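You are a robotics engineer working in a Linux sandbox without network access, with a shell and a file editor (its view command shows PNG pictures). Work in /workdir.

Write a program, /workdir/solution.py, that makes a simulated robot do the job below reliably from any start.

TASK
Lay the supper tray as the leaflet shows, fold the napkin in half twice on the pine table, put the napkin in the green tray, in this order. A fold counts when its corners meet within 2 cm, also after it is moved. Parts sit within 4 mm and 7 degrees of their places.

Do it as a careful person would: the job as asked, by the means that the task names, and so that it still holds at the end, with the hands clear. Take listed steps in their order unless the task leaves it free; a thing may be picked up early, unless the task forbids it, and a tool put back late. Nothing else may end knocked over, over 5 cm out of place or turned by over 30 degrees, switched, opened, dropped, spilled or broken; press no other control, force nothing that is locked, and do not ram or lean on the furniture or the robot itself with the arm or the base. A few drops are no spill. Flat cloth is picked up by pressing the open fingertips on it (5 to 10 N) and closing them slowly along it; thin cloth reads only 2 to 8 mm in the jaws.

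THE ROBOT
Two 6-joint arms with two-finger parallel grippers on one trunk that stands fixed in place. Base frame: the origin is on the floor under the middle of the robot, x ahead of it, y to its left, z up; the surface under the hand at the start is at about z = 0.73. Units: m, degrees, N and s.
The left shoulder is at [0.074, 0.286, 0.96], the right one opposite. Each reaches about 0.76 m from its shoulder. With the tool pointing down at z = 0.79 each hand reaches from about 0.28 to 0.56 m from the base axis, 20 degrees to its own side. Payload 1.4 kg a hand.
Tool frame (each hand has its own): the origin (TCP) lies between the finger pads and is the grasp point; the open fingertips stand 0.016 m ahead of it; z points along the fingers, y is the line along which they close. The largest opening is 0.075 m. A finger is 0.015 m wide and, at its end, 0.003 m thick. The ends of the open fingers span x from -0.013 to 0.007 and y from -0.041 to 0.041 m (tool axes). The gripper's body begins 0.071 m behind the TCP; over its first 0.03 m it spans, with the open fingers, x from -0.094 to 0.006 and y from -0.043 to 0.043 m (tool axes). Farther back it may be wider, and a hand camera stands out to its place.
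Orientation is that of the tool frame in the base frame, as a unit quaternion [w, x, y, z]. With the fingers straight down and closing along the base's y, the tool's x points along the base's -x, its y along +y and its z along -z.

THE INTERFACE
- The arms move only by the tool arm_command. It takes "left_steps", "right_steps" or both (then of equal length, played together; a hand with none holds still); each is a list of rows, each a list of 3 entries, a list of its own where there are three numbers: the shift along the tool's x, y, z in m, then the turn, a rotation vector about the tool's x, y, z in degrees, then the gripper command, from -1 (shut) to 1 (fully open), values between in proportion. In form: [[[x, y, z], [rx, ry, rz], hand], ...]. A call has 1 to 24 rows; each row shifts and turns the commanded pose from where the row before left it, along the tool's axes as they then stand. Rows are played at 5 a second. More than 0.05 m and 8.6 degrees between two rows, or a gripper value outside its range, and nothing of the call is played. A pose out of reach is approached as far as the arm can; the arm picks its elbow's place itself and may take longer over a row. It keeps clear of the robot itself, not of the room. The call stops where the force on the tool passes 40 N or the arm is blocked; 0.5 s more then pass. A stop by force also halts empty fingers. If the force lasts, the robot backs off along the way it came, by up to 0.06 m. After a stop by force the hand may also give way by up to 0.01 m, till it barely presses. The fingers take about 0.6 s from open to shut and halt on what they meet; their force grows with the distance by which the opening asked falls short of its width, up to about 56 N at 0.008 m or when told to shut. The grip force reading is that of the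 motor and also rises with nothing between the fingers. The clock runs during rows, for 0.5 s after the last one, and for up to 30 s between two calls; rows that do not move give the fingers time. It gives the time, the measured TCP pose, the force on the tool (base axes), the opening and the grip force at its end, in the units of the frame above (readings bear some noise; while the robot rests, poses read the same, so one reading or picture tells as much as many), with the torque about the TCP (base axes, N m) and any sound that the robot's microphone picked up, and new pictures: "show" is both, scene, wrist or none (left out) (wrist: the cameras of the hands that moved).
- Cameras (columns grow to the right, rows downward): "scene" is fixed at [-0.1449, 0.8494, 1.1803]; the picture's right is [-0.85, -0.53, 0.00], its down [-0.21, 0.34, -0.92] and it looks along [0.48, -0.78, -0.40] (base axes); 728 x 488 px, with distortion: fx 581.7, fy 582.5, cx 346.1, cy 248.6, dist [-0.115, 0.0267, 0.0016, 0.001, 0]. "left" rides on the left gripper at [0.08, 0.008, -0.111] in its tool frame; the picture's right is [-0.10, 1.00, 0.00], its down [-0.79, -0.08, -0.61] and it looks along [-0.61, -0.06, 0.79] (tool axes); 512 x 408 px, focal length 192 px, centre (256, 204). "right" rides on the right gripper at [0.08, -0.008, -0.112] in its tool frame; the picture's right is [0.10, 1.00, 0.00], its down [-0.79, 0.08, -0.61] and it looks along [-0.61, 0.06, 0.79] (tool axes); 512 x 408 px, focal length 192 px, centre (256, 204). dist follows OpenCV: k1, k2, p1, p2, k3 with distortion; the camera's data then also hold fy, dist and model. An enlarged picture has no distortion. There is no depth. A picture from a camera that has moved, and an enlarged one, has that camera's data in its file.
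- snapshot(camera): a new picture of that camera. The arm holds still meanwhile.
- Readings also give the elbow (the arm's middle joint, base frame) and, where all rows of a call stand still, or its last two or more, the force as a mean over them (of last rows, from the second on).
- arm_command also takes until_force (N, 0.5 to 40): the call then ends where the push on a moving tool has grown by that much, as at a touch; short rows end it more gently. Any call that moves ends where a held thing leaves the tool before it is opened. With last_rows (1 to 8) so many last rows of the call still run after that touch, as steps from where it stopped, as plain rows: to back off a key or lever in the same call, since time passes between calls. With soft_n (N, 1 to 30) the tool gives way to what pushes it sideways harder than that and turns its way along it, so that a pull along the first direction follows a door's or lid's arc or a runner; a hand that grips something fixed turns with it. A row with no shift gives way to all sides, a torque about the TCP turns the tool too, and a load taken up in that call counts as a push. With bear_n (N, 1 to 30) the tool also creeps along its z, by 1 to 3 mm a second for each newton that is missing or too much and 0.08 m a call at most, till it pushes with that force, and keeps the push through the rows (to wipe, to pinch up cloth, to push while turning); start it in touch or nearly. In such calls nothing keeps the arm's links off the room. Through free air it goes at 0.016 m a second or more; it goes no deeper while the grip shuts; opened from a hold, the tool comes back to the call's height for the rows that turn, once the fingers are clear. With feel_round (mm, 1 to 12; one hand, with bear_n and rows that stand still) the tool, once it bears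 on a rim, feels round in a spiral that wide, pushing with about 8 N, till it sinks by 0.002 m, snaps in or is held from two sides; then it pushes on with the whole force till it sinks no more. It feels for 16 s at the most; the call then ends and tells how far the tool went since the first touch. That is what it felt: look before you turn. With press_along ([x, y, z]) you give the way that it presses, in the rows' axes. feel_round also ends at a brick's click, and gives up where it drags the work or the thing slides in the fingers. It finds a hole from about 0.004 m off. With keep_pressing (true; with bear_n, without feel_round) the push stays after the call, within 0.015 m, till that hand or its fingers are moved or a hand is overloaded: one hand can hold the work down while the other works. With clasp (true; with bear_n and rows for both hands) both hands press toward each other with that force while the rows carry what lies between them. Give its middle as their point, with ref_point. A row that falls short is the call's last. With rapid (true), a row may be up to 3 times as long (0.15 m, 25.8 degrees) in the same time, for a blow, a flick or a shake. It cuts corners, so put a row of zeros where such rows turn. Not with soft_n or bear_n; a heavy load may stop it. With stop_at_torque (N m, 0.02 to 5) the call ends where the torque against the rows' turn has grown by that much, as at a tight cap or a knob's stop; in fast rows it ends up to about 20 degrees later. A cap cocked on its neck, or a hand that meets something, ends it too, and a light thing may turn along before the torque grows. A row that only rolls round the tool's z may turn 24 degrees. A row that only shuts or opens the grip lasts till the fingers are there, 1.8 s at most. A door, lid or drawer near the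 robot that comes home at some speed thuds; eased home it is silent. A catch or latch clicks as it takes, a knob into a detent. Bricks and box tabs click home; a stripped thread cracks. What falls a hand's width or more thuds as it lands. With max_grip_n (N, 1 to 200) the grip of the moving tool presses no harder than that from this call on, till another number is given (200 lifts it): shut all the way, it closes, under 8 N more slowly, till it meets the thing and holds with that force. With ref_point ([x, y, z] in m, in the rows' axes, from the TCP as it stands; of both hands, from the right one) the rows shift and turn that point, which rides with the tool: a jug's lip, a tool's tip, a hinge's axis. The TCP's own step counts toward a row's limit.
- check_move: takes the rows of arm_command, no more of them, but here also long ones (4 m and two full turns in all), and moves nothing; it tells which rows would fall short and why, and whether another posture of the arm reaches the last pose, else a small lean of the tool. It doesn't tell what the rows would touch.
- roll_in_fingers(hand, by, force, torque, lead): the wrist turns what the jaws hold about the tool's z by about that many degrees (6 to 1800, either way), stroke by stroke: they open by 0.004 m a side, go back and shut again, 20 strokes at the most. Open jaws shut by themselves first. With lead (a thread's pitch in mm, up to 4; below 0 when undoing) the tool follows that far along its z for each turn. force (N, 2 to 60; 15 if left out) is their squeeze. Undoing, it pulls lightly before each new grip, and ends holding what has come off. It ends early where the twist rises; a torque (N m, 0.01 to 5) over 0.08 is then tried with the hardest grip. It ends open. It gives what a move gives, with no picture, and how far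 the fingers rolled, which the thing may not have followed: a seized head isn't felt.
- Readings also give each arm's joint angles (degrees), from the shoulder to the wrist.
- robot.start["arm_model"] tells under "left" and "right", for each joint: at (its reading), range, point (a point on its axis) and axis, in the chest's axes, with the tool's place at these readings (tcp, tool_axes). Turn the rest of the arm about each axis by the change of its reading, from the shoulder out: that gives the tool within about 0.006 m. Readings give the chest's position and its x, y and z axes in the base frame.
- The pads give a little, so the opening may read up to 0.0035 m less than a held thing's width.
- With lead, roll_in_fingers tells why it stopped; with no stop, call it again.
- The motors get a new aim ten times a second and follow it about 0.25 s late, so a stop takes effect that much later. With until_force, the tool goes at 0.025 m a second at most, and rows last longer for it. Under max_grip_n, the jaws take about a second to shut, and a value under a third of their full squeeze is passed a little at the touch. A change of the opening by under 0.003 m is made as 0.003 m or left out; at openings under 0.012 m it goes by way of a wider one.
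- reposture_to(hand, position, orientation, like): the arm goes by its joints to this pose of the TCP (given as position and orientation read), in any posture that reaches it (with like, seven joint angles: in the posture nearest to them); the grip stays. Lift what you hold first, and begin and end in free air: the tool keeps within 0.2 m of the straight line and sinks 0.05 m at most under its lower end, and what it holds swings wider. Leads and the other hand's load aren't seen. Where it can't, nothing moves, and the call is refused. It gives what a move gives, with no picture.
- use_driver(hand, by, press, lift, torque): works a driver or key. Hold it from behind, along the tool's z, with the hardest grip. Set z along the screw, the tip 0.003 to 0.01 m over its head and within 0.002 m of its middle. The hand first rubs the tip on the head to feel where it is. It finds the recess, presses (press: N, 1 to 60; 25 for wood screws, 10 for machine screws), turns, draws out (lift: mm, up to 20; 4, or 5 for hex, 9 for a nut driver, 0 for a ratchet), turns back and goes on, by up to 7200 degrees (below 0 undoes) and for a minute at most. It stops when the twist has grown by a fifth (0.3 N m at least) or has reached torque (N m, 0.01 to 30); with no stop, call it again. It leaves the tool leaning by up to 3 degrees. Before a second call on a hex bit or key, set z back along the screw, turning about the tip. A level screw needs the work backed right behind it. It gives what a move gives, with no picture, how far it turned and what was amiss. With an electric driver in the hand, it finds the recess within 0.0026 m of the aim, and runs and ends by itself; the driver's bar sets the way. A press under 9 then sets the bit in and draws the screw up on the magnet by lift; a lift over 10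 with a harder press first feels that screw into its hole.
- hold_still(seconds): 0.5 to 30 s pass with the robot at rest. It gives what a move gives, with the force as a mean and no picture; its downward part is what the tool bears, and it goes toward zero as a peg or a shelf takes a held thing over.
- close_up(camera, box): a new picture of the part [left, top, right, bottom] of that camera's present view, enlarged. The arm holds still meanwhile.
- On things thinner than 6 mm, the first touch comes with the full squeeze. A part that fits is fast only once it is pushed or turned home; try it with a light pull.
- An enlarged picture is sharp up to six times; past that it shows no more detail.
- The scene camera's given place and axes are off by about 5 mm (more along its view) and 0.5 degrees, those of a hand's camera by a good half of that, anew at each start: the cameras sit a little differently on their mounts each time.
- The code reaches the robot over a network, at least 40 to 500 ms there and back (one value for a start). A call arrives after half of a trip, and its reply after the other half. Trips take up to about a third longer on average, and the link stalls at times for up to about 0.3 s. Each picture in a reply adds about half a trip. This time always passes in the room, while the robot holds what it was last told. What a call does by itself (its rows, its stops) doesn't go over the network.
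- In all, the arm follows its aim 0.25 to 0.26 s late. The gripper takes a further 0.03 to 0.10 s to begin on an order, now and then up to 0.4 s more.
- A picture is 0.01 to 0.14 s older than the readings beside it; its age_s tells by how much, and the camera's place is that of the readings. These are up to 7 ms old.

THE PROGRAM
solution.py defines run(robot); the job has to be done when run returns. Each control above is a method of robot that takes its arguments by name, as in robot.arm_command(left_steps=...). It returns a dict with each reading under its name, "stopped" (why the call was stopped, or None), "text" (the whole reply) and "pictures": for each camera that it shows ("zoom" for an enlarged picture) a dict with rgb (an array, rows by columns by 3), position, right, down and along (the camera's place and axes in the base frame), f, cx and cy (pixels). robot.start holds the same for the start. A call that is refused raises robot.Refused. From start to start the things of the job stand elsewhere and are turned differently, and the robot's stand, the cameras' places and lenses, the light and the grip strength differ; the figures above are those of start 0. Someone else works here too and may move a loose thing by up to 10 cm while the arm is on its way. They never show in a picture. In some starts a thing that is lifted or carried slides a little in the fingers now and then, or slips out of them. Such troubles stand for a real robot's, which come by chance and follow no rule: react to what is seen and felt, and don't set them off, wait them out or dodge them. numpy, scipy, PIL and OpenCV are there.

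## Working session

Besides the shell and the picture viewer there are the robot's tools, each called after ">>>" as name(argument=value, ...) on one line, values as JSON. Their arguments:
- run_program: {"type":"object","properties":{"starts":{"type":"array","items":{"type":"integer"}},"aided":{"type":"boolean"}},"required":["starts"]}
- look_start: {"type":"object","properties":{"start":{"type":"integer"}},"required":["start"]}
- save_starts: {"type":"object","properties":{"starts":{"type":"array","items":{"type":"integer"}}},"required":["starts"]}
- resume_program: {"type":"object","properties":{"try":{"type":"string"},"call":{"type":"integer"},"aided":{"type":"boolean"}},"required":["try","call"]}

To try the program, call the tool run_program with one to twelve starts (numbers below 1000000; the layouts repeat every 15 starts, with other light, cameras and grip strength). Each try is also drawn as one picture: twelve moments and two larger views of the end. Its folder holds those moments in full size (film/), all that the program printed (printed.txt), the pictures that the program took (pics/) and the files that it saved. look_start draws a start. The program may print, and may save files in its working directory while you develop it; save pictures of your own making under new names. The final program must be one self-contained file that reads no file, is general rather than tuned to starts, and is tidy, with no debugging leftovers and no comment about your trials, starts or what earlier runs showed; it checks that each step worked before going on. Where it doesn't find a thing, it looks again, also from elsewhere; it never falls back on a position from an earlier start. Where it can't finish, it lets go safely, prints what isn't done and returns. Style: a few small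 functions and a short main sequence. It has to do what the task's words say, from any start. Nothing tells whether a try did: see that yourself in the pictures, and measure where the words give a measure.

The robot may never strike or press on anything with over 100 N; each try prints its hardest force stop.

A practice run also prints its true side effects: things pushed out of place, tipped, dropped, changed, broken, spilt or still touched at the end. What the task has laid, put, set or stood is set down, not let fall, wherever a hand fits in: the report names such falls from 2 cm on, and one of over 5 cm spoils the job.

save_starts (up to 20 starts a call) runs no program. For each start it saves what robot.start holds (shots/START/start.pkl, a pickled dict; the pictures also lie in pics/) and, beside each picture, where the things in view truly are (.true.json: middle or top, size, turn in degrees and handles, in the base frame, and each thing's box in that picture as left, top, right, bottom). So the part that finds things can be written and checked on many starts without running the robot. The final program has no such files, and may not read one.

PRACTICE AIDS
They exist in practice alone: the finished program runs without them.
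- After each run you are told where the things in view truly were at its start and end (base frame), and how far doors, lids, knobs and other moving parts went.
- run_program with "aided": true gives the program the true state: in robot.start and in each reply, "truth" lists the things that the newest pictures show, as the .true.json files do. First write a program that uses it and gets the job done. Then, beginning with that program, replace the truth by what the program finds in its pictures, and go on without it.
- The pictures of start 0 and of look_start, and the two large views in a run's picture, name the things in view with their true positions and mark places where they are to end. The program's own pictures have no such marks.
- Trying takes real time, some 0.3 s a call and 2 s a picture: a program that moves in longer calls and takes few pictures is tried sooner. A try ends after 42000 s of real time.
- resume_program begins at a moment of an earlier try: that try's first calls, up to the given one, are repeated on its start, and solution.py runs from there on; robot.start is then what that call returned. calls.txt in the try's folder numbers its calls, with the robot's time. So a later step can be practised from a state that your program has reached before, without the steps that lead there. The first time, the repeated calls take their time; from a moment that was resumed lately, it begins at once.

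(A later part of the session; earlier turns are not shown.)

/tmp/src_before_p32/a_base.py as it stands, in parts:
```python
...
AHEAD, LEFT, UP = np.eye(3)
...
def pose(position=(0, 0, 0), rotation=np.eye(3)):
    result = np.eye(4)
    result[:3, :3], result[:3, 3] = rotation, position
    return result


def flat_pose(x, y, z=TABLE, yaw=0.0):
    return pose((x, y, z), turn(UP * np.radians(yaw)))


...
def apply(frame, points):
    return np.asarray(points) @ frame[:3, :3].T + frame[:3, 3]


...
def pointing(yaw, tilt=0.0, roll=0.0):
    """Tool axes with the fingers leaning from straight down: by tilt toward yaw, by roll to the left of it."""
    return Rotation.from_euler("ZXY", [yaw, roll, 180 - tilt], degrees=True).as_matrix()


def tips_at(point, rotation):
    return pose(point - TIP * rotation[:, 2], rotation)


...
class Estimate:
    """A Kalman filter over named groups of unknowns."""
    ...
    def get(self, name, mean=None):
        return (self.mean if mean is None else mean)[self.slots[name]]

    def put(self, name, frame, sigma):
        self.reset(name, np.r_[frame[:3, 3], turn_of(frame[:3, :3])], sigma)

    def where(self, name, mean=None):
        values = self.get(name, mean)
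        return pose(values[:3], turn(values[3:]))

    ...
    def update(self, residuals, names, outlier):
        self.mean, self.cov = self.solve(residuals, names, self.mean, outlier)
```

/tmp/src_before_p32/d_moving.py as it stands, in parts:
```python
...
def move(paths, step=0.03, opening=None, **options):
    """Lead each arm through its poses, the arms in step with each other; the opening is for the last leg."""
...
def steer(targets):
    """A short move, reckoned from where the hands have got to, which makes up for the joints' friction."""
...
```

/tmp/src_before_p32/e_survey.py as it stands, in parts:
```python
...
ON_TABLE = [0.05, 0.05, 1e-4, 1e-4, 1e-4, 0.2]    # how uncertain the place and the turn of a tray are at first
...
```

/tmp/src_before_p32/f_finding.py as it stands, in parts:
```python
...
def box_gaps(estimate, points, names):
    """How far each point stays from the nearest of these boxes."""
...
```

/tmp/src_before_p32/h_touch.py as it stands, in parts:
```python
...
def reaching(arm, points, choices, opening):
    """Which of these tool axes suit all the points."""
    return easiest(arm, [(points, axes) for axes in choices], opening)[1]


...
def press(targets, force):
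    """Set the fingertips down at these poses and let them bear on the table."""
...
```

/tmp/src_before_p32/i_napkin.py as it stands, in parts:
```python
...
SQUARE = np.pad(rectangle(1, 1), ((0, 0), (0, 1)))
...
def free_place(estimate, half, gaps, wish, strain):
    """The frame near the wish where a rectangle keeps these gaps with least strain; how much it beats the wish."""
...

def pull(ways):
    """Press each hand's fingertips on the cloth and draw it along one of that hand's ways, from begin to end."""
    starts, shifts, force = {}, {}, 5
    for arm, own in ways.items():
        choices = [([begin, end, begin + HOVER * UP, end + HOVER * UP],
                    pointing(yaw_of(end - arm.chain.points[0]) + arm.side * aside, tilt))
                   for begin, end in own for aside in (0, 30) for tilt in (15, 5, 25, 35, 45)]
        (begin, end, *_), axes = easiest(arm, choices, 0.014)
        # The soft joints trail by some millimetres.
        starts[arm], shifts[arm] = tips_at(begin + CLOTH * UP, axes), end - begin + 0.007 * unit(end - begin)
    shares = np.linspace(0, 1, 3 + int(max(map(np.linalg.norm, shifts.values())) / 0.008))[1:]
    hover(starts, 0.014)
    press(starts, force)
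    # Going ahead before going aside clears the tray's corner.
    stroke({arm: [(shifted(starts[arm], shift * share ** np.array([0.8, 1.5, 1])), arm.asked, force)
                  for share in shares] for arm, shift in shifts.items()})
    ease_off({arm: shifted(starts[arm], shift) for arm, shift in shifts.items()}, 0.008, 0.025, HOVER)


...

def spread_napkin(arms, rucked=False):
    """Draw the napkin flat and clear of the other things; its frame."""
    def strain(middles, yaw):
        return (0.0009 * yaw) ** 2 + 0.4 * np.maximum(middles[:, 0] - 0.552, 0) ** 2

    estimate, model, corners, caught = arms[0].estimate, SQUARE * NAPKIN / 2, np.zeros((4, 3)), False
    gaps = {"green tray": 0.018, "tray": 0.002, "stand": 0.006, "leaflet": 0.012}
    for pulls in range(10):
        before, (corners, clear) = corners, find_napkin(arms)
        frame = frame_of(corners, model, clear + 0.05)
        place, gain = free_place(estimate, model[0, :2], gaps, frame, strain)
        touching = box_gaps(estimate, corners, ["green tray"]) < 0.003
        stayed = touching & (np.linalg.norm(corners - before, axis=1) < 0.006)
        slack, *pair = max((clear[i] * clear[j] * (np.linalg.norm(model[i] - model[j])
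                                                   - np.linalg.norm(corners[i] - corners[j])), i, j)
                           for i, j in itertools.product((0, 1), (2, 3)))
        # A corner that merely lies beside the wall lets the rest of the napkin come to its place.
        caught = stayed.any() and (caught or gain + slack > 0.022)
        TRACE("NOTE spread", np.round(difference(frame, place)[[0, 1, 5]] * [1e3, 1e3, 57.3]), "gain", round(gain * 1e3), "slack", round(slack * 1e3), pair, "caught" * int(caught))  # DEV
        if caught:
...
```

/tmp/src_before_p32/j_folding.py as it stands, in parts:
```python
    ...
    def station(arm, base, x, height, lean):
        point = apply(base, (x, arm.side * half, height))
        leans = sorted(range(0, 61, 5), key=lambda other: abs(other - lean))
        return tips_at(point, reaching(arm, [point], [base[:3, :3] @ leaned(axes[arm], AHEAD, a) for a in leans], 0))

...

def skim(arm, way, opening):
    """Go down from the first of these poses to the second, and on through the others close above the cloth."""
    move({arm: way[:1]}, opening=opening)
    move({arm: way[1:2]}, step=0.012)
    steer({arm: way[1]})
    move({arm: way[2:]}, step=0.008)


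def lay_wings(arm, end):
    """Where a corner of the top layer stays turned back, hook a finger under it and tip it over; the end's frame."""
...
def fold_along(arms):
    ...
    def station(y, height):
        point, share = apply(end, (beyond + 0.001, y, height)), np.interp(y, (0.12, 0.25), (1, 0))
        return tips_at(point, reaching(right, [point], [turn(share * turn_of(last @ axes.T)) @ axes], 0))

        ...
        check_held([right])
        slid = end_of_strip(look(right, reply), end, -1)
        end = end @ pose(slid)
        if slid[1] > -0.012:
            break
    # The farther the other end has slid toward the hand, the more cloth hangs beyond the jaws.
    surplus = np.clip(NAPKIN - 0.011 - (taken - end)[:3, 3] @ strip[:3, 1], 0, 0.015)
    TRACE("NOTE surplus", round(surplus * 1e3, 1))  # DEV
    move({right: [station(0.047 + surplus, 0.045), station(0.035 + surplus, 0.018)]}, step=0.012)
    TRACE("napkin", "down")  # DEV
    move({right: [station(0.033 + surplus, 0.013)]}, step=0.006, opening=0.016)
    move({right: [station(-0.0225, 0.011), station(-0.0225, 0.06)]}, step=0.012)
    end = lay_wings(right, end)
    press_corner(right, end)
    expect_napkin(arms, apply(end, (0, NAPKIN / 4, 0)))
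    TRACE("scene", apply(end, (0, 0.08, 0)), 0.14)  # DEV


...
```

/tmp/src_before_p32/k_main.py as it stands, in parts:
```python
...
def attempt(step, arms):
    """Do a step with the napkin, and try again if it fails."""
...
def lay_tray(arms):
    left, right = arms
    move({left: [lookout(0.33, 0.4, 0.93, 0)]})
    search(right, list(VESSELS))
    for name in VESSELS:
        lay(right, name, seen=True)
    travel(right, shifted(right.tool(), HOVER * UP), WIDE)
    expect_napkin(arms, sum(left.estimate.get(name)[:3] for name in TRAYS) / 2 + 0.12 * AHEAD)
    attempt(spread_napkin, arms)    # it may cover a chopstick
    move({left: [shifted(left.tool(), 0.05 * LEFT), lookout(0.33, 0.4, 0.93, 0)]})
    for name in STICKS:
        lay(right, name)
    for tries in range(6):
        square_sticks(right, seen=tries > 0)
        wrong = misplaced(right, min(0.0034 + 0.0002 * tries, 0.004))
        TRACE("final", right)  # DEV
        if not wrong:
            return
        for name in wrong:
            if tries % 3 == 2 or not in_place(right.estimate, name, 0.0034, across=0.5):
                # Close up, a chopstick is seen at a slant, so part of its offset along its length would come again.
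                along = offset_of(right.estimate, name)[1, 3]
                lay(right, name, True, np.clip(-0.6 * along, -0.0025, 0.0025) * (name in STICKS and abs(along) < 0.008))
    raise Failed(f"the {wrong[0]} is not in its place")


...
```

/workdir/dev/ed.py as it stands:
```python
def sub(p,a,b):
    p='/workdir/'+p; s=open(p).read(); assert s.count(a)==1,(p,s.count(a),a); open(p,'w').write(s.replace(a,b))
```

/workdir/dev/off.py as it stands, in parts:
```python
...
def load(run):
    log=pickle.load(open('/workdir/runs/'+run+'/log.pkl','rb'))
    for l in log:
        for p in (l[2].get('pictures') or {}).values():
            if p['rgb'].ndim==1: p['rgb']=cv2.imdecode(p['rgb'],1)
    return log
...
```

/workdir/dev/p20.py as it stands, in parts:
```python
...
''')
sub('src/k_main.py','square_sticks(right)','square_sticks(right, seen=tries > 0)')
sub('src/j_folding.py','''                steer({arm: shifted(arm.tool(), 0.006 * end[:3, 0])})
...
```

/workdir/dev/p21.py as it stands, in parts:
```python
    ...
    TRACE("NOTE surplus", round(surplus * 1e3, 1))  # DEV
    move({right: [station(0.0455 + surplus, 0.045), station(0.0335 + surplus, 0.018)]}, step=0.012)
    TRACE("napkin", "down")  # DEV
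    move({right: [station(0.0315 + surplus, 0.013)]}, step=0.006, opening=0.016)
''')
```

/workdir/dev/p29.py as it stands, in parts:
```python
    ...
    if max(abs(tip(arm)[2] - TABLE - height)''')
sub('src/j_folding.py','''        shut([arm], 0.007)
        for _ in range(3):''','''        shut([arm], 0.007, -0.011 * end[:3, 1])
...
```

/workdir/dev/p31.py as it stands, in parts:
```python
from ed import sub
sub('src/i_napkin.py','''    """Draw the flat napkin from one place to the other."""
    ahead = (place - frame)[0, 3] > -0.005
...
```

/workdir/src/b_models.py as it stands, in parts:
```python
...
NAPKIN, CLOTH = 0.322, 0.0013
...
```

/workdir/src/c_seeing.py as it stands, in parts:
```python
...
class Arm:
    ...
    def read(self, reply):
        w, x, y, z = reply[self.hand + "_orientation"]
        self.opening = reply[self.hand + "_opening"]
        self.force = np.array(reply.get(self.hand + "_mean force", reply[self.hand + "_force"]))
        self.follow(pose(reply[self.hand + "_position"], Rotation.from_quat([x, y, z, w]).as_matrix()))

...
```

```bash
cd /workdir/dev; cat head.py | head -120; cat ../src/h_touch.py; cat ../src/e_survey.py
```

```text
# ================================================================ dev harness
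import sys, pickle, time, traceback, base64, zlib
np.set_printoptions(linewidth=200, suppress=True, precision=4)
A = np.array
class Rec:
    def __init__(s, robot):
        s.r = robot; s.start = robot.start; s.Refused = robot.Refused; s.log = [('start', {}, robot.start, None)]; s.last = dict(robot.start); s.arms = []; s.T = {}; s.note(robot.start); s.extra = {}; s.t0 = time.time()
    def note(s, r):
        st = [t for t in r.get('truth') or [] if t['name'] == 'long chopstick']
        if st: s.T['sticks'] = st
        for t in r.get('truth') or []: s.T[t['name']] = t
    def state(s):
        if not s.arms: return None
        e = s.arms[0].estimate
        return pickle.dumps((e.__dict__, [{k: v for k, v in a.__dict__.items() if k not in ('robot', 'estimate', 'chain')} for a in s.arms], s.extra))
    def __getattr__(s, n):
        def f(**k):
            st = s.state()
            if time.time() - s.t0 > 2700: raise RuntimeError('wall time')
            try: r = getattr(s.r, n)(**k)
            except s.Refused: print('REFUSED', n, k); s.log.append((n, k, {'pictures': {}}, st)); raise
            s.last.update(r); s.note(r)
            q = dict(r); q['pictures'] = {c: {**p, 'rgb': cv2.imencode('.jpg', p['rgb'], [cv2.IMWRITE_JPEG_QUALITY, 94, cv2.IMWRITE_JPEG_SAMPLING_FACTOR, cv2.IMWRITE_JPEG_SAMPLING_FACTOR_444])[1].ravel()} for c, p in (r.get('pictures') or {}).items()}
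            s.log.append((n, k, q, st))
            o = {a: b for a, b in k.items() if not a.endswith('_steps') and b != 'none'}
            if 't' in r and n != 'snapshot':
                print('#%d t=%.1f' % (len(s.log) - 1, r['t']), o or '', r.get('stopped') or '', *['%s%d %s F%s o=%.1f g=%.0f' % (h[0], len(k[h + '_steps']), np.round(r[h + '_position'], 3), r[h + '_force'], r[h + '_opening'] * 1e3, r[h + '_grip_force']) for h in HANDS if h + '_steps' in k])
            elif n == 'check_move': 'fall short' in r['text'] and print('#%d' % (len(s.log) - 1), r['text'][:110])
            else: print('#%d' % (len(s.log) - 1), n, o)
            return r
        return f
REC = [None]
def TRACE(kind, *a):
    if kind == 'fit':
        view, name, mean, points, pixels, found, matched, res = a
        d = difference(view.arm.tool(), view.arm.tool(mean=mean)); e = view.arm.estimate
        print('   fit', view.arm.hand[0], name, len(found), int(found.sum()), int(matched), round(float(np.median(abs(res))), 2), 'arm', np.round(d[:3] * 1e3, 1), np.round(np.degrees(d[3:]), 1), 'at', np.round(e.get(name, mean)[:3], 4), np.round(np.degrees(e.get(name, mean)[3:]), 1))
    elif kind == 'final':
        for n in PLACES: print('FINAL', end=''); TRACE('error', a[0], n)
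        print()
    elif kind == 'picture0': a[0].robot.snapshot(camera=a[0].hand)
    elif kind == 'why': traceback.print_exc(file=sys.stdout)
    elif kind == 'arms': REC[0].arms = a[0]
    elif kind == 'picture': a[0].robot.snapshot(camera=a[0].hand); TRACE('error', *a)
    elif kind == 'error':
        arm, n = a; e = arm.estimate; T = REC[0].T
        if 'supper tray' not in T: return
        tr = T['supper tray']; W = np.linalg.inv(flat_pose(*tr['centre'][:2], TABLE, tr['yaw'] + 90)); L = np.linalg.inv(e.where('tray')) @ e.where(n)
        h = VESSELS[n].height / 2 if n in VESSELS else 0; c = apply(L, [0, 0, h])
        t = T[n] if n in VESSELS else min(T['sticks'], key=lambda t: np.linalg.norm(apply(W, t['centre']) - c))
        print('   ERR', n, 'est-true', np.round((c - apply(W, t['centre'])) * 1e3, 1), 'true-place', np.round((apply(W, t['centre']) - PLACES[n] - UP * h) * 1e3, 1), 'tilt', round(lean_of(L), 1), t.get('tilt'), 'yaw', round(yaw_of(L[:3, 0]), 1), t.get('yaw'))
    elif kind == 'drift': print('   drift', a[0], *['%s%s' % ((d[:3] * 1e3).round(1), np.degrees(d[3:]).round(1)) for d in (difference(g, m.tool()) for m, g in a[1].items())])
    elif kind == 'tips': a[0].robot.close_up(camera=a[0].hand, box=[126, 70, 386, 278])
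    elif kind == 'napkin':
        t = REC[0].T.get('napkin')
        if t: print('  napkin', a[0], t['own_corners'], t['top_z'], t['lies_open'])
    elif kind == 'corners':
        t = REC[0].T.get('napkin'); print('   corners', (a[0][:, :2] * 1e3).round().astype(int).tolist(), *[(np.array(x) * 1).tolist() for x in a[1:]])
        if t: print('  napkin seen', t['own_corners'], t['top_z'], t['lies_open'])
    elif kind == 'caught':
        T = REC[0].T
        if 'napkin' in T: g = T['green tray']; print('   NOTE caught', np.round(apply(np.linalg.inv(flat_pose(*g['centre'][:2], TABLE, g['yaw'] + 90)), T['napkin']['own_corners'][2]) * 1e3), g['centre'], g['yaw'], g.get('tilt'))
    elif kind == 'scene': scene_zoom(*a)
    elif kind == 'truth':
        for n in a:
            t = REC[0].T.get(n)
            for t in (t if isinstance(t, list) else [t] if t else []): print('   TRUTH', n, {k: v for k, v in t.items() if k not in ('name', 'box', 'size', 'corners')})
    else: print('  ', kind, *a)
def scene_zoom(p, w):
    r = REC[0]; c = r.start['pictures']['scene']; d = A(p) - c['position']
    x, y = d @ c['right'] / (d @ c['along']), d @ c['down'] / (d @ c['along']); s = 1 + c['dist'][0] * (x * x + y * y)
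    u = A([c['f'] * x * s + c['cx'], c['f'] * y * s + c['cy']]); h = w * c['f'] / np.linalg.norm(d); H, W = c['rgb'].shape[:2]
    try: r.close_up(camera='scene', box=[int(max(0, u[0] - h)), int(max(0, u[1] - h * .67)), int(min(W, u[0] + h)), int(min(H, u[1] + h * .67))])
    except r.Refused as e: print(e)
def resume(rec):
    now = rec.start; k = min(BLOBS, key=lambda k: np.linalg.norm(np.r_[now['left_position'], now['right_position']] - BLOBS[k][0]))
    start, state, T = pickle.loads(zlib.decompress(base64.b64decode(BLOBS[k][1]))); rec.start = start; rec.T = {**T, **rec.T}; rec.log[0] = ('start', {}, {**start, 'truth': list(T.values())}, None)
    e, arms_state, rec.extra = pickle.loads(state); est = Estimate(); arms = [Arm(rec, h, est) for h in HANDS]; est.__dict__.update(e)
    for a, d in zip(arms, arms_state): a.__dict__.update(d); a.aim = a.reading; a.load = 0; a.asked = a.opening * (a.opening > .009)
    rec.arms = arms
    return arms, k
_run = globals().get('run')
def run(robot):
    sys.stdout = open('out.txt', 'w', buffering=1)
    rec = REC[0] = Rec(robot); t0 = time.time(); c0 = time.process_time()
    try: (globals().get('main') or _run)(rec)
    except Exception: traceback.print_exc(file=sys.stdout)
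    finally: pickle.dump(rec.log, open('log.pkl', 'wb')); print('wall', time.time() - t0, 'cpu', time.process_time() - c0)
# ---------------------------------------------------------------- touching the cloth

STIFFNESS = np.array([80, 80, 80, 11, 10, 10])    # of the joints, in N m for each radian


def tip(arm):
    return apply(arm.tool(), (0, 0, TIP))


def bearing(arm, target, force, torque=0.0):
    """The command under which the fingertips, held up at this pose, press straight down with that force."""
    joints = arm.joints_for(target)[0]
    jacobian = arm.chain.forward(joints + arm.estimate.get(arm.hand)[:6])[1]
    torques = jacobian.T @ np.r_[-force * UP, torque + np.cross(TIP * target[:3, 2], -force * UP)]
    return arm.chain.forward(joints + torques / STIFFNESS)[0]


def stroke(plans, **options):
    """Lead each arm through its rows of (pose, opening, downward force)."""
    for arm, plan in plans.items():
        for target, _, _ in plan:
            arm.check_reach(target)
    for arm, plan in plans.items():
        arm.load = max(arm.load, *(force for _, _, force in plan))
    reply = play({arm: [(bearing(arm, target, force), opening) for target, opening, force in plan]
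                  for arm, plan in plans.items()}, **options)
    if reply["stopped"]:
        raise Failed(f"a stroke was stopped: {reply['stopped']}")
    for arm, plan in plans.items():
        arm.load = plan[-1][2]
    return reply


def feel_height(arm, height):
    """Take in that the fingertips rest this high above the table."""
    def residuals(mean):
        return (apply(arm.tool(mean=mean), (0, 0, TIP))[2:] - TABLE - height) / 0.0006
    arm.estimate.update(residuals, [arm.hand, arm.slack], 12)


def ease_of(arm, target, opening):
    """1 where the joints and the hand's body have room to spare at this pose, 0 or less where they have none."""
    hand = hand_points(opening)
    body = apply(target, hand[hand[:, 2] < -0.03])
    gap = min(clearance(arm.estimate, body), box_gaps(arm.estimate, body, BOXES).min(), body[:, 2].min() - TABLE)
    return min(arm.room(target) / 22, gap / 0.01, 1)


def easiest(arm, choices, opening):
    """Of these choices of fingertip points and tool axes, the first that is reached about as easily as any."""
    merits = []
    for points, axes in choices:
        merits.append(min(ease_of(arm, tips_at(point, axes), opening) for point in points))
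        if merits[-1] == 1:
            break
    TRACE("reaching", arm.hand, i := int(np.argmax(np.array(merits) >= 0.75 * max(merits))), round(merits[i], 2))  # DEV
    if max(merits) < 0.1:
        raise Failed("the napkin is out of reach")
    return next(choice for choice, merit in zip(choices, merits) if merit >= 0.75 * max(merits))


def reaching(arm, points, choices, opening):
    """Which of these tool axes suit all the points."""
    return easiest(arm, [(points, axes) for axes in choices], opening)[1]


def hover(targets, opening):
    """Bring the hands above these poses; what each sees from there."""
    roomy = all(arm.room(shifted(target, 0.07 * UP)) > 0 for arm, target in targets.items())
    reply = move({arm: [shifted(target, height * UP) for height in [0.07] * roomy + [HOVER]]
                  for arm, target in targets.items()}, opening=opening, show="wrist")
    return {arm: look(arm, reply) for arm in targets}


def press(targets, force):
    """Set the fingertips down at these poses and let them bear on the table."""
    above = {arm: shifted(target, 0.022 * UP) for arm, target in targets.items()}
    for _ in range(3):
        move({arm: [above[arm]] for arm in targets}, step=0.02, max_grip_n=200)
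        TRACE("NOTE above", *[np.round(difference(above[arm], arm.tool())[:3] * 1e3) for arm in targets])  # DEV
        if max(np.linalg.norm(difference(arm.tool(), above[arm])[:3]) for arm in targets) < 0.009:
            break
    else:
        raise Failed("a hand does not follow its commands")
    stages = list(zip((0.012, 0.005, 0, 0, 0, 0), np.array([0, 0, 0, 1, 2, 3]) * force / 3))
    stroke({arm: [(shifted(target, height * UP), arm.asked, load) for height, load in stages]
            for arm, target in targets.items()})
    TRACE("drift", "press", targets)  # DEV


def ease_off(targets, *heights):
    """Take the load off the fingertips, which press at these poses, and raise them."""
    TRACE("drift", "ease", targets)  # DEV
    stroke({arm: [(target, arm.asked, arm.load / 2)]
            + [(shifted(target, height * UP), arm.asked, 0) for height in (0, *heights)]
            for arm, target in targets.items()})


def shut(arms, height, shift=0.0, **options):
    """Shut the jaws on the gathered cloth, with the fingertips clear of the table so that they draw no more in.

    The hand moves by the shift meanwhile, which keeps one finger from dragging the top layer.
    """
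    shares = (0.25, 0.5, 0.75, 1, 1) if np.any(shift) else (1 / 3, 2 / 3, 1)
    if max(abs(tip(arm)[2] - TABLE - height) for arm in arms) > 0.0015:
        steer({arm: shifted(arm.tool(), (TABLE + height - tip(arm)[2]) * UP) for arm in arms})
    reply = play({arm: [(shifted(arm.aim, share * shift), (1 - share) * arm.asked) for share in shares]
                  for arm in arms}, **options)
    TRACE("HELD", [round(a.opening * 1e3, 1) for a in arms], [float(round((tip(a)[2] - TABLE) * 1e3, 1)) for a in arms])  # DEV
    return reply


def check_held(arms):
    if min(arm.opening for arm in arms) < 0.0004:
        raise Failed("the napkin is not in the fingers")


# ---------------------------------------------------------------- looking round

# Poses (x, y, z, yaw, tilt, roll) of the left and the right hand, well above all that stands on the table.
LOOKOUTS = [
    ((0.33, 0.28, 0.93, 0, -5, 0), (0.30, -0.28, 0.93, 0, -5, 0)),
    ((0.38, 0.28, 0.90, 70, 5, 0), (0.36, -0.20, 0.88, -75, 10, 0)),
    ((0.35, -0.08, 0.90, -5, -5, -20), (0.45, -0.32, 0.93, 0, 0, 0)),
    ((0.40, 0.28, 0.88, -75, 15, 0), (0.38, -0.30, 0.88, 70, 15, 0)),
]
ON_TABLE = [0.05, 0.05, 1e-4, 1e-4, 1e-4, 0.2]    # how uncertain the place and the turn of a tray are at first
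TRAYS = {"tray": ("red", TRAY_HALF, 0.008), "green tray": ("green", (GREEN_HALF, GREEN_HALF), 0.02)}


def lookout(x, y, z, *angles):
    return pose((x, y, z), pointing(*angles))


def find_tray(view, name, known):
    """Search the whole view for one of the trays; if its place is known, this tells the arm's errors."""
    estimate, (colour, half, height) = view.arm.estimate, TRAYS[name]
    masks = from_above(view, TABLE + height)
    score, x, y, yaw = best_match(masks[colour], ~masks[colour], masks["seen"], [rectangle(*half)], range(-40, 45, 8))
    TRACE("find", name, np.round([score, x, y, yaw], 3))  # DEV
    if score < 0.5:
        return False
    before = estimate.mean.copy(), estimate.cov.copy(), dict(estimate.slots)
    if not known:
        estimate.put(name, flat_pose(x, y, TABLE, yaw), ON_TABLE)
    middle = view.pixels((x, y, TABLE))
    mean, _ = estimate.solve(lambda m: (view.pixels(estimate.get(name, m)[:3], view.camera(m)) - middle) / 4,
                             [view.arm.hand, name], estimate.mean, 99)
    if (known and fit(view, name, 0.014, mean=mean)) or fit(view, name, 0.025, mean=mean):
        return True
    estimate.mean, estimate.cov, estimate.slots = before
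    return False


def find_wall(view):
    """Where the table ends to the right of the tray, counted from the tray's middle."""
    estimate, masks = view.arm.estimate, from_above(view)
    x, y = estimate.get("tray")[:2]
    rows, ys = np.abs(GRID[:, 0, 0] - x - 0.15) < 0.2, GRID[0, :, 1]
    bare = masks["wood"][rows].sum(axis=0) <= 0.25 * masks["seen"][rows].sum(axis=0)
    wall = ys[bare & (ys < y - TRAY_HALF[1] - 0.02)].max()
    TRACE("wall", wall - y)  # DEV
    return wall - y


def overview(arms):
    """The colour masks of the whole table, each half as the hand above it sees it."""
    estimate = arms[0].estimate
    x = max(estimate.get("tray")[0] - 0.02, 0.27)
    y = (estimate.get("tray")[1] + estimate.get("green tray")[1]) / 2
    reply = move({arm: [lookout(x, y + 0.15 * arm.side, 1.03, -8 * arm.side, 15)] for arm in arms},
                 step=0.04, opening=WIDE, show="wrist")
    views = [View(arm, reply["pictures"][arm.hand]) for arm in arms]
    for view, (nearer, farther) in zip(views[::-1], itertools.permutations(TRAYS)):
        if not fit(view, nearer, 0.012):
            find_tray(view, nearer, False)
        fit(view, farther, 0.012)
    left, right = map(from_above, views)
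    on_left = left["seen"] & ((GRID[..., 1] > y) | ~right["seen"])
    return {name: np.where(on_left, left[name], right[name]) for name in left if name != "rgb"}


def find_obstacles(estimate, masks):
    """Find the chopsticks' stand by its dark rails, and the leaflet by its lower edge."""
    ahead, left = np.moveaxis(GRID - estimate.get("tray")[:2], -1, 0)
    dark = masks["brown"] & (left > TRAY_HALF[1] + 0.01) & (ahead < 0.2)
    rails = [rectangle(0.014, 0.06), *(rectangle(0.035, 0.006) + (0, y) for y in (-0.063, 0.063))]
    score, x, y, yaw = best_match(dark, ~dark, masks["seen"], rails, range(-40, 41, 4))
    TRACE("stand", np.round([score, x, y, yaw], 3))  # DEV
    if score > 0.25:
        estimate.put("stand", flat_pose(x, y, TABLE, yaw), [0.01] * 6)
    paper = ndimage.binary_opening(masks["white"], iterations=3) & (ahead > 0.2)
    foot = paper & np.roll(masks["wood"] | masks["cloth"], 7, axis=0)
    depth, width = BOXES["leaflet"].half
    score, x, y, yaw = best_match(foot, ~foot, masks["seen"], [rectangle(0.005, width)], range(-30, 31, 2))
    TRACE("leaflet", np.round([score, x, y, yaw], 3))  # DEV
    if score > 0.25:
        estimate.put("leaflet", flat_pose(x, y, TABLE, yaw) @ pose((depth - 0.007, 0, 0)), [0.01] * 6)


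def survey(arms):
    """Look at the trays from several sides, which finds them and tells the arms' errors."""
    reply, known, walls, views = arms[0].robot.start, set(), [], {arm: [] for arm in arms}
    for poses in [None] + LOOKOUTS:
        if poses:
            reply = move({arm: [lookout(*p)] for arm, p in zip(arms, poses)}, show="wrist")
        for arm, nearest in zip(arms[::-1], TRAYS):
            view = View(arm, reply["pictures"][arm.hand])
            views[arm].append(view)
            for name in dict.fromkeys([nearest, "tray"]):
                if (name == nearest or name in known) and find_tray(view, name, name in known):
                    known.add(name)
            if nearest == "tray" and "tray" in known:
                walls.append(find_wall(view))
    for arm in arms:
        view = View(arm, reply["pictures"][arm.hand])
        view.rgb = np.mean([v.rgb for v in views[arm]], axis=0)
        fit_fingers(view)
    if len(known) < len(TRAYS):
        raise Failed("the trays were not found")
    arm.estimate.reset("wall", arm.estimate.get("tray")[1] + np.median(walls), [0.01])
    find_obstacles(arm.estimate, overview(arms))
```

```bash
cd /workdir/dev; python3 - <<'E'
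from ed import sub
sub('src/i_napkin.py','''def spread_napkin(arms, rucked=False):
    """Draw the napkin flat and clear of the other things; its frame."""
    def strain(middles, yaw):
        return (0.0009 * yaw) ** 2 + 0.4 * np.maximum(middles[:, 0] - 0.552, 0) ** 2

    estimate, model, corners, caught = arms[0].estimate, SQUARE * NAPKIN / 2, np.zeros((4, 3)), False
    gaps = {"green tray": 0.018, "tray": 0.002, "stand": 0.006, "leaflet": 0.012}
''','''def spread_napkin(arms, rucked=False):
    """Draw the napkin flat and clear of the other things; its frame."""
    estimate, model, corners, caught = arms[0].estimate, SQUARE * NAPKIN / 2, np.zeros((4, 3)), False
''')
sub('src/i_napkin.py','''        place, gain = free_place(estimate, model[0, :2], gaps, frame, strain)
''','''        place, gain = place_for_napkin(estimate, frame)
''')
sub('src/i_napkin.py','''def pull(ways):
''','''def place_for_napkin(estimate, wish):
    """Where the open napkin has most room, and how much that place beats the wish."""
    def strain(middles, yaw):
        return (0.0009 * yaw) ** 2 + 0.4 * np.maximum(middles[:, 0] - 0.552, 0) ** 2

    gaps = {"green tray": 0.018, "tray": 0.002, "stand": 0.006, "leaflet": 0.012}
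    return free_place(estimate, (NAPKIN / 2, NAPKIN / 2), gaps, wish, strain)


def pull(ways):
''')
E
cat > t164.py <<'E'
import sys,glob,numpy as np,pickle,re
src=''.join(open(f).read() for f in sorted(glob.glob('/workdir/src/*.py')))
G={'__name__':'x'}; G['TRACE']=lambda *a:None; exec(src,G); globals().update({k:v for k,v in G.items() if not k.startswith('__')})
R={}
for f in sorted(glob.glob('/workdir/runs/*_start*/log.pkl')):
    run=int(f.split('/')[-2][:3]); s=int(f.split('start')[1].split('/')[0])
    if run not in (98,99,100,105,106,122,123,125): continue
    L=pickle.load(open(f,'rb'))
    for e in L[1:]:
        if e[3] is None: continue
        d=pickle.loads(e[3])[0]
        if 'napkin' in d['slots']: break
    else: continue
    est=Estimate(); est.__dict__.update(d)
    place=place_for_napkin(est,flat_pose(*est.get('napkin')[:2]))[0]
    g=box_gaps(est,apply(place,SQUARE*NAPKIN/2),['green tray']).min()
    R.setdefault(s%15,[]).append('%d:%.0f'%(s,g*1e3))
for k in sorted(R): print('L%d'%k,*R[k])
E
python3 t164.py
```

```text
L0 405:38 435:20
L1 406:38 436:34 406:26
L2 347:8 362:26 422:7 437:6 422:5 647:6 662:7 422:5 662:6 677:6
L3 348:44 363:45 348:44
L4 349:19 364:19 379:18 394:18 439:18 409:18 469:18 649:17 664:20 649:18
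L5 350:11 380:13 395:11 440:13 650:12 680:14
L6 351:24 381:24 396:27 411:25
L7 382:20 397:21 427:20 442:21 457:20 397:21 442:23 457:21 652:20 667:20
L8 353:46 383:46 398:44 458:45 653:47
L9 384:17 399:18 459:17 654:17 459:16 654:17
L10 355:21 385:21 400:23 400:23 460:22 655:22 400:22 655:20 670:22
L11 386:46 401:44 686:44
L12 357:19 387:18 402:19 432:18 402:19
L13 388:40 403:40 433:40 433:40 658:39
L14 389:24 404:22 434:22 389:24
```

```bash
cd /workdir/dev; sed -i "s/g=box_gaps(est,apply(place,SQUARE\*NAPKIN\/2),\['green tray'\]).min()/g=box_gaps(est,apply(place,[(-0.06,NAPKIN\/2,0)]),['green tray']).min()/" t164.py; python3 t164.py; cat ../src/d_moving.py | sed -n 1,140p
```

```text
L0 405:28 435:29
L1 406:77 436:75 406:73
L2 347:1 362:18 422:0 437:0 422:-1 647:-0 662:0 422:-1 662:-0 677:1
L3 348:41 363:42 348:41
L4 349:30 364:28 379:28 394:27 439:30 409:29 469:30 649:27 664:31 649:27
L5 350:40 380:40 395:41 440:41 650:40 680:39
L6 351:15 381:16 396:17 411:16
L7 382:23 397:23 427:22 442:23 457:22 397:23 442:25 457:24 652:22 667:22
L8 353:27 383:27 398:26 458:27 653:29
L9 384:18 399:19 459:18 654:18 459:18 654:18
L10 355:17 385:17 400:17 400:17 460:16 655:17 400:17 655:16 670:16
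L11 386:42 401:39 686:40
L12 357:51 387:51 402:51 432:50 402:51
L13 388:37 403:38 433:37 433:37 658:37
L14 389:39 404:37 434:36 389:38
# ---------------------------------------------------------------- moving

PLAY = np.radians(0.45)    # how far a joint at rest may lag behind its command


def row(begin, end, opening):
    step = np.linalg.inv(begin) @ end
    return [step[:3, 3].tolist(), np.degrees(turn_of(step[:3, :3])).tolist(),
            float(np.clip(2 * opening / WIDE - 1, -1, 1))]


def allowed(arm, path, opening):
    """Whether the arm can pass through these poses, with a little to spare toward the robot's body."""
    if min(map(arm.room, path)) < 1:
        return False
    readings = [arm.aim] + [arm.reading_for(shifted(target, (-0.005, 0, 0))) for target in path]
    steps = [row(a, b, opening) for a, b in zip(readings, readings[1:])]
    return "fall short" not in arm.robot.check_move(**{arm.hand + "_steps": steps})["text"]


def play(rows, show="none", **options):
    """Send each arm's rows of (reading, opening); the reply to the last call."""
    count = max(map(len, rows.values()))
    for first in range(0, count, 24):
        steps, before = {}, {arm: (arm.aim, arm.asked) for arm in rows}
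        for arm, own in rows.items():
            for reading, arm.asked in own[first:first + 24]:
                reading = arm.drawn_in(reading)
                steps.setdefault(arm.hand + "_steps", []).append(row(arm.aim, reading, arm.asked))
                arm.aim = reading
        try:
            reply = arm.robot.arm_command(**steps, show=show if first + 24 >= count else "none", **options)
        except arm.robot.Refused as refusal:
            for arm in rows:
                arm.aim, arm.asked = before[arm]
            raise Failed(f"a move was refused: {refusal}") from None
        reply["stopped"] = reply["stopped"] or next((key for key in reply if "out of reach" in key), None)
        for arm in rows:
            arm.read(reply)
            jacobian = arm.chain.forward(arm.joints)[1]
            lag = np.clip(np.linalg.pinv(jacobian) @ difference(arm.reading, arm.aim), -PLAY, PLAY)
            if reply["stopped"]:
                arm.aim, arm.load = arm.reading, 0.0
            elif not arm.load:
                arm.aim = advanced(arm.reading, jacobian @ lag)
        if reply["stopped"]:
            break
    return reply


def move(paths, step=0.03, opening=None, **options):
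    """Lead each arm through its poses, the arms in step with each other; the opening is for the last leg."""
    rows, stations = {arm: [(arm.aim, None)] for arm in paths}, list(zip(*paths.values()))
    for targets in stations:
        for arm, target in zip(paths, targets):
            arm.check_reach(target)
        legs = {arm: (rows[arm][-1][0], difference(rows[arm][-1][0], arm.reading_for(target)))
                for arm, target in zip(paths, targets)}
        count = 1 + int(max(max(np.linalg.norm(way[:3]) / step, np.linalg.norm(way[3:]) / 0.14)
                            for _, way in legs.values()))
        for arm, (begin, way) in legs.items():
            jaws = opening if opening is not None and targets is stations[-1] else arm.asked
            rows[arm] += [(advanced(begin, way * (i + 1) / count), jaws) for i in range(count)]
    settling = 3 if "show" in options else 0    # a picture is older than its readings
    reply = play({arm: own[1:] + settling * own[-1:] for arm, own in rows.items()}, **options)
    if reply["stopped"] and "until_force" not in options:
        raise Failed(f"a move was stopped: {reply['stopped']}")
    return reply


def grip(arms, opening, count=1, **options):
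    return play({arm: [(arm.aim, value) for value in np.linspace(arm.asked, opening, count + 1)[1:]]
                 for arm in arms}, **options)


def holding(arm):
    return arm.asked < 0.001 < arm.opening


def steer(targets):
    """A short move, reckoned from where the hands have got to, which makes up for the joints' friction."""
    errors = {arm: difference(arm.tool(), target) for arm, target in targets.items()}
    count = 1 + int(max(np.linalg.norm(error * [1, 1, 1, 0.1, 0.1, 0.1]) for error in errors.values()) / 0.007)
    reply = play({arm: [(advanced(arm.aim, error * (i + 1) / count), arm.asked) for i in range(count)]
                  for arm, error in errors.items()})
    TRACE("steer", *[np.round(difference(t, a.tool())[:3] * 1e3, 1) for a, t in targets.items()])  # DEV
    if reply["stopped"]:
        raise Failed(f"a move was stopped: {reply['stopped']}")


def glance(arm, around=None):
    """A new picture from this hand: all of its view, or enlarged to just hold the points."""
    if around is None:
        return View(arm, arm.robot.snapshot(camera=arm.hand)["pictures"][arm.hand])
    lens = arm.robot.start["pictures"][arm.hand]
    size = np.array(lens["rgb"].shape[1::-1])
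    local = apply(np.linalg.inv(arm.tool() @ arm.camera_in_tool()), around)
    pixels = lens["f"] * local[:, :2] / np.maximum(local[:, 2:], 1e-3) + [lens["cx"], lens["cy"]]
    low = np.clip(pixels.min(axis=0), 0, size - 64)
    box = np.r_[low, np.clip(pixels.max(axis=0), low + 64, size)]
    return View(arm, arm.robot.close_up(camera=arm.hand, box=[int(v) for v in box])["pictures"]["zoom"])
```

```bash
cd /workdir/dev; python3 - <<'E'
from ed import sub
skim='''def skim(arm, way, opening):
    """Go down from the first of these poses to the second, and on through the others close above the cloth."""
    move({arm: way[:1]}, opening=opening)
    move({arm: way[1:2]}, step=0.012)
    steer({arm: way[1]})
    move({arm: way[2:]}, step=0.008)


'''
sub('src/j_folding.py',skim,'')
sub('src/h_touch.py','def press(targets, force):',skim.replace('on through the others close above the cloth','slowly on through the others')+'def press(targets, force):')
sub('src/i_napkin.py','''def pull(ways):
''','''def make_room(arms):
    """If the napkin would have to lean on the green tray's wall, push that tray 2 cm aside from within."""
    left, estimate = arms[0], arms[0].estimate
    green, place = estimate.where("green tray"), place_for_napkin(estimate, flat_pose(*estimate.get("napkin")[:2]))[0]
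    if box_gaps(estimate, apply(place, [(-0.06, NAPKIN / 2, 0)]), ["green tray"])[0] < 0.008:
        points = apply(green, [(0, 0.065, 0.09), (0, 0.065, 0.017), (0, 0.119, 0.017), (0, 0.1, 0.02), (0, 0.1, 0.09)])
        axes = reaching(left, points, [green[:3, :3] @ pointing(0, tilt) for tilt in (5, 15, -5, 25)], 0)
        skim(left, [tips_at(point, axes) for point in points], 0.0)
        estimate.put("green tray", green @ pose(0.022 * LEFT), ON_TABLE)


def pull(ways):
''')
sub('src/k_main.py','''    attempt(spread_napkin, arms)    # it may cover a chopstick
''','''    attempt(make_room, arms)
    attempt(spread_napkin, arms)    # it may cover a chopstick
''')
sub('src/j_folding.py','station(0.047 + surplus, 0.045), station(0.035 + surplus, 0.018)','station(0.0455 + surplus, 0.045), station(0.0335 + surplus, 0.018)')
sub('src/j_folding.py','station(0.033 + surplus, 0.013)','station(0.0315 + surplus, 0.013)')
E
cd ..; python3 dev/build.py; awk 'length>120 && !/DEV/' src/*.py
```

```text
2091 lines
```

>>> run_program(starts=[677,422,647,347], aided=true)

```text
start 677: the program ran to its end; ended at 420 s after 316 calls; force stops 0; side effects: none; picture: runs/126_start677/film.png
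truly, at the start (base frame, m): rice bowl middle [0.527, -0.211, 0.757], turned 98.0 degrees; relish dish middle [0.48, -0.416, 0.743], turned 88.0 degrees; tea cup middle [0.563, -0.382, 0.759], turned 96.0 degrees; long chopstick middle [0.27, -0.046, 0.747], turned 100.0 degrees; long chopstick middle [0.308, -0.04, 0.747], turned 100.0 degrees; napkin middle [0.457, 0.002, 0.736], its own corners [[0.628, -0.159, 0.731], [0.611, 0.164, 0.732], [0.297, 0.149, 0.75], [0.314, -0.163, 0.755]], 98% lying open; pine table top [0.598, -0.06, 0.73], turned 90.0 degrees; basket top [0.368, 0.228, 0.735], turned -87.0 degrees; supper tray middle [0.333, -0.335, 0.742], turned -90.0 degrees; chopstick stand middle [0.289, -0.043, 0.736], turned -80.0 degrees; green tray middle [0.368, 0.228, 0.745], turned -87.0 degrees
truly, at the end (base frame, m): rice bowl middle [0.356, -0.258, 0.762], turned 98.0 degrees; relish dish middle [0.363, -0.353, 0.748], turned 89.0 degrees; tea cup middle [0.361, -0.429, 0.764], turned 95.0 degrees; long chopstick middle [0.272, -0.336, 0.753], turned 90.0 degrees; long chopstick middle [0.281, -0.335, 0.753], turned 90.0 degrees; napkin middle [0.365, 0.242, 0.738], its own corners [[0.45, 0.166, 0.736], [0.449, 0.17, 0.738], [0.445, 0.177, 0.739], [0.443, 0.175, 0.736]], 27% lying open; pine table top [0.598, -0.06, 0.73], turned 90.0 degrees; basket top [0.367, 0.239, 0.735], turned -87.0 degrees; chopstick stand middle [0.285, -0.037, 0.736], turned -80.0 degrees; green tray middle [0.367, 0.239, 0.745], turned -87.0 degrees; supper tray middle [0.333, -0.335, 0.742], turned -90.0 degrees

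start 422: the program ran to its end; ended at 396 s after 335 calls; force stops 0; side effects: none; picture: runs/126_start422/film.png
truly, at the start (base frame, m): rice bowl middle [0.527, -0.211, 0.757], turned 98.0 degrees; relish dish middle [0.48, -0.416, 0.743], turned 88.0 degrees; tea cup middle [0.563, -0.382, 0.759], turned 96.0 degrees; long chopstick middle [0.27, -0.046, 0.747], turned 100.0 degrees; long chopstick middle [0.308, -0.04, 0.747], turned 100.0 degrees; napkin middle [0.457, 0.002, 0.736], its own corners [[0.628, -0.159, 0.731], [0.611, 0.164, 0.732], [0.297, 0.149, 0.75], [0.314, -0.163, 0.755]], 98% lying open; pine table top [0.598, -0.06, 0.73], turned 90.0 degrees; basket top [0.368, 0.228, 0.735], turned -87.0 degrees; chopstick stand middle [0.289, -0.043, 0.736], turned -80.0 degrees; supper tray middle [0.333, -0.335, 0.742], turned -90.0 degrees; green tray middle [0.368, 0.228, 0.745], turned -87.0 degrees
truly, at the end (base frame, m): rice bowl middle [0.354, -0.257, 0.762], turned 99.0 degrees; relish dish middle [0.364, -0.351, 0.748], turned 89.0 degrees; tea cup middle [0.362, -0.431, 0.764], turned 97.0 degrees; long chopstick middle [0.275, -0.335, 0.753], turned 90.0 degrees; long chopstick middle [0.283, -0.336, 0.753], turned 90.0 degrees; napkin middle [0.365, 0.243, 0.739], its own corners [[0.45, 0.169, 0.736], [0.453, 0.175, 0.737], [0.445, 0.178, 0.738], [0.441, 0.175, 0.736]], 27% lying open; pine table top [0.598, -0.06, 0.73], turned 90.0 degrees; basket top [0.367, 0.237, 0.735], turned -87.0 degrees; chopstick stand middle [0.286, -0.037, 0.736], turned -78.0 degrees; green tray middle [0.367, 0.237, 0.745], turned -87.0 degrees; supper tray middle [0.333, -0.335, 0.742], turned -90.0 degrees

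start 647: the program ran to its end; ended at 426 s after 335 calls; force stops 0; side effects: none; picture: runs/126_start647/film.png
truly, at the start (base frame, m): rice bowl middle [0.527, -0.211, 0.757], turned 98.0 degrees; relish dish middle [0.48, -0.416, 0.743], turned 88.0 degrees; tea cup middle [0.563, -0.382, 0.759], turned 96.0 degrees; long chopstick middle [0.27, -0.046, 0.747], turned 100.0 degrees; long chopstick middle [0.308, -0.04, 0.747], turned 100.0 degrees; napkin middle [0.457, 0.002, 0.736], its own corners [[0.628, -0.159, 0.731], [0.611, 0.164, 0.732], [0.297, 0.149, 0.75], [0.314, -0.163, 0.755]], 98% lying open; pine table top [0.598, -0.06, 0.73], turned 90.0 degrees; basket top [0.368, 0.228, 0.735], turned -87.0 degrees; chopstick stand middle [0.289, -0.043, 0.736], turned -80.0 degrees; supper tray middle [0.333, -0.335, 0.742], turned -90.0 degrees; green tray middle [0.368, 0.228, 0.745], turned -87.0 degrees
truly, at the end (base frame, m): rice bowl middle [0.354, -0.257, 0.762], turned 98.0 degrees; relish dish middle [0.362, -0.352, 0.748], turned 89.0 degrees; tea cup middle [0.361, -0.428, 0.764], turned 96.0 degrees; long chopstick middle [0.276, -0.335, 0.753], turned 90.0 degrees; long chopstick middle [0.283, -0.335, 0.753], turned 90.0 degrees; napkin middle [0.363, 0.242, 0.739], its own corners [[0.453, 0.174, 0.736], [0.453, 0.179, 0.737], [0.451, 0.184, 0.738], [0.446, 0.183, 0.736]], 27% lying open; pine table top [0.598, -0.06, 0.73], turned 90.0 degrees; basket top [0.366, 0.239, 0.735], turned -87.0 degrees; chopstick stand middle [0.289, -0.043, 0.736], turned -80.0 degrees; green tray middle [0.366, 0.239, 0.745], turned -87.0 degrees; supper tray middle [0.333, -0.335, 0.742], turned -90.0 degrees

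start 347: the program ran to its end; ended at 421 s after 325 calls; force stops 0; side effects: none; picture: runs/126_start347/film.png
truly, at the start (base frame, m): rice bowl middle [0.527, -0.211, 0.757], turned 98.0 degrees; relish dish middle [0.48, -0.416, 0.743], turned 88.0 degrees; tea cup middle [0.563, -0.382, 0.759], turned 96.0 degrees; long chopstick middle [0.27, -0.046, 0.747], turned 100.0 degrees; long chopstick middle [0.308, -0.04, 0.747], turned 100.0 degrees; napkin middle [0.457, 0.002, 0.736], its own corners [[0.628, -0.159, 0.731], [0.611, 0.164, 0.732], [0.297, 0.149, 0.75], [0.314, -0.163, 0.755]], 98% lying open; pine table top [0.598, -0.06, 0.73], turned 90.0 degrees; basket top [0.368, 0.228, 0.735], turned -87.0 degrees; chopstick stand middle [0.289, -0.043, 0.736], turned -80.0 degrees; supper tray middle [0.333, -0.335, 0.742], turned -90.0 degrees; green tray middle [0.368, 0.228, 0.745], turned -87.0 degrees
truly, at the end (base frame, m): rice bowl middle [0.356, -0.257, 0.762], turned 98.0 degrees; relish dish middle [0.361, -0.352, 0.748], turned 89.0 degrees; tea cup middle [0.364, -0.43, 0.764], turned 96.0 degrees; long chopstick middle [0.273, -0.335, 0.753], turned 90.0 degrees; long chopstick middle [0.282, -0.334, 0.753], turned 89.0 degrees; napkin middle [0.364, 0.256, 0.739], its own corners [[0.452, 0.182, 0.736], [0.45, 0.185, 0.737], [0.45, 0.201, 0.739], [0.442, 0.192, 0.736]], 27% lying open; pine table top [0.598, -0.06, 0.73], turned 90.0 degrees; basket top [0.367, 0.239, 0.735], turned -87.0 degrees; chopstick stand middle [0.284, -0.035, 0.736], turned -80.0 degrees; green tray middle [0.367, 0.239, 0.745], turned -87.0 degrees; supper tray middle [0.333, -0.335, 0.742], turned -90.0 degrees
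```

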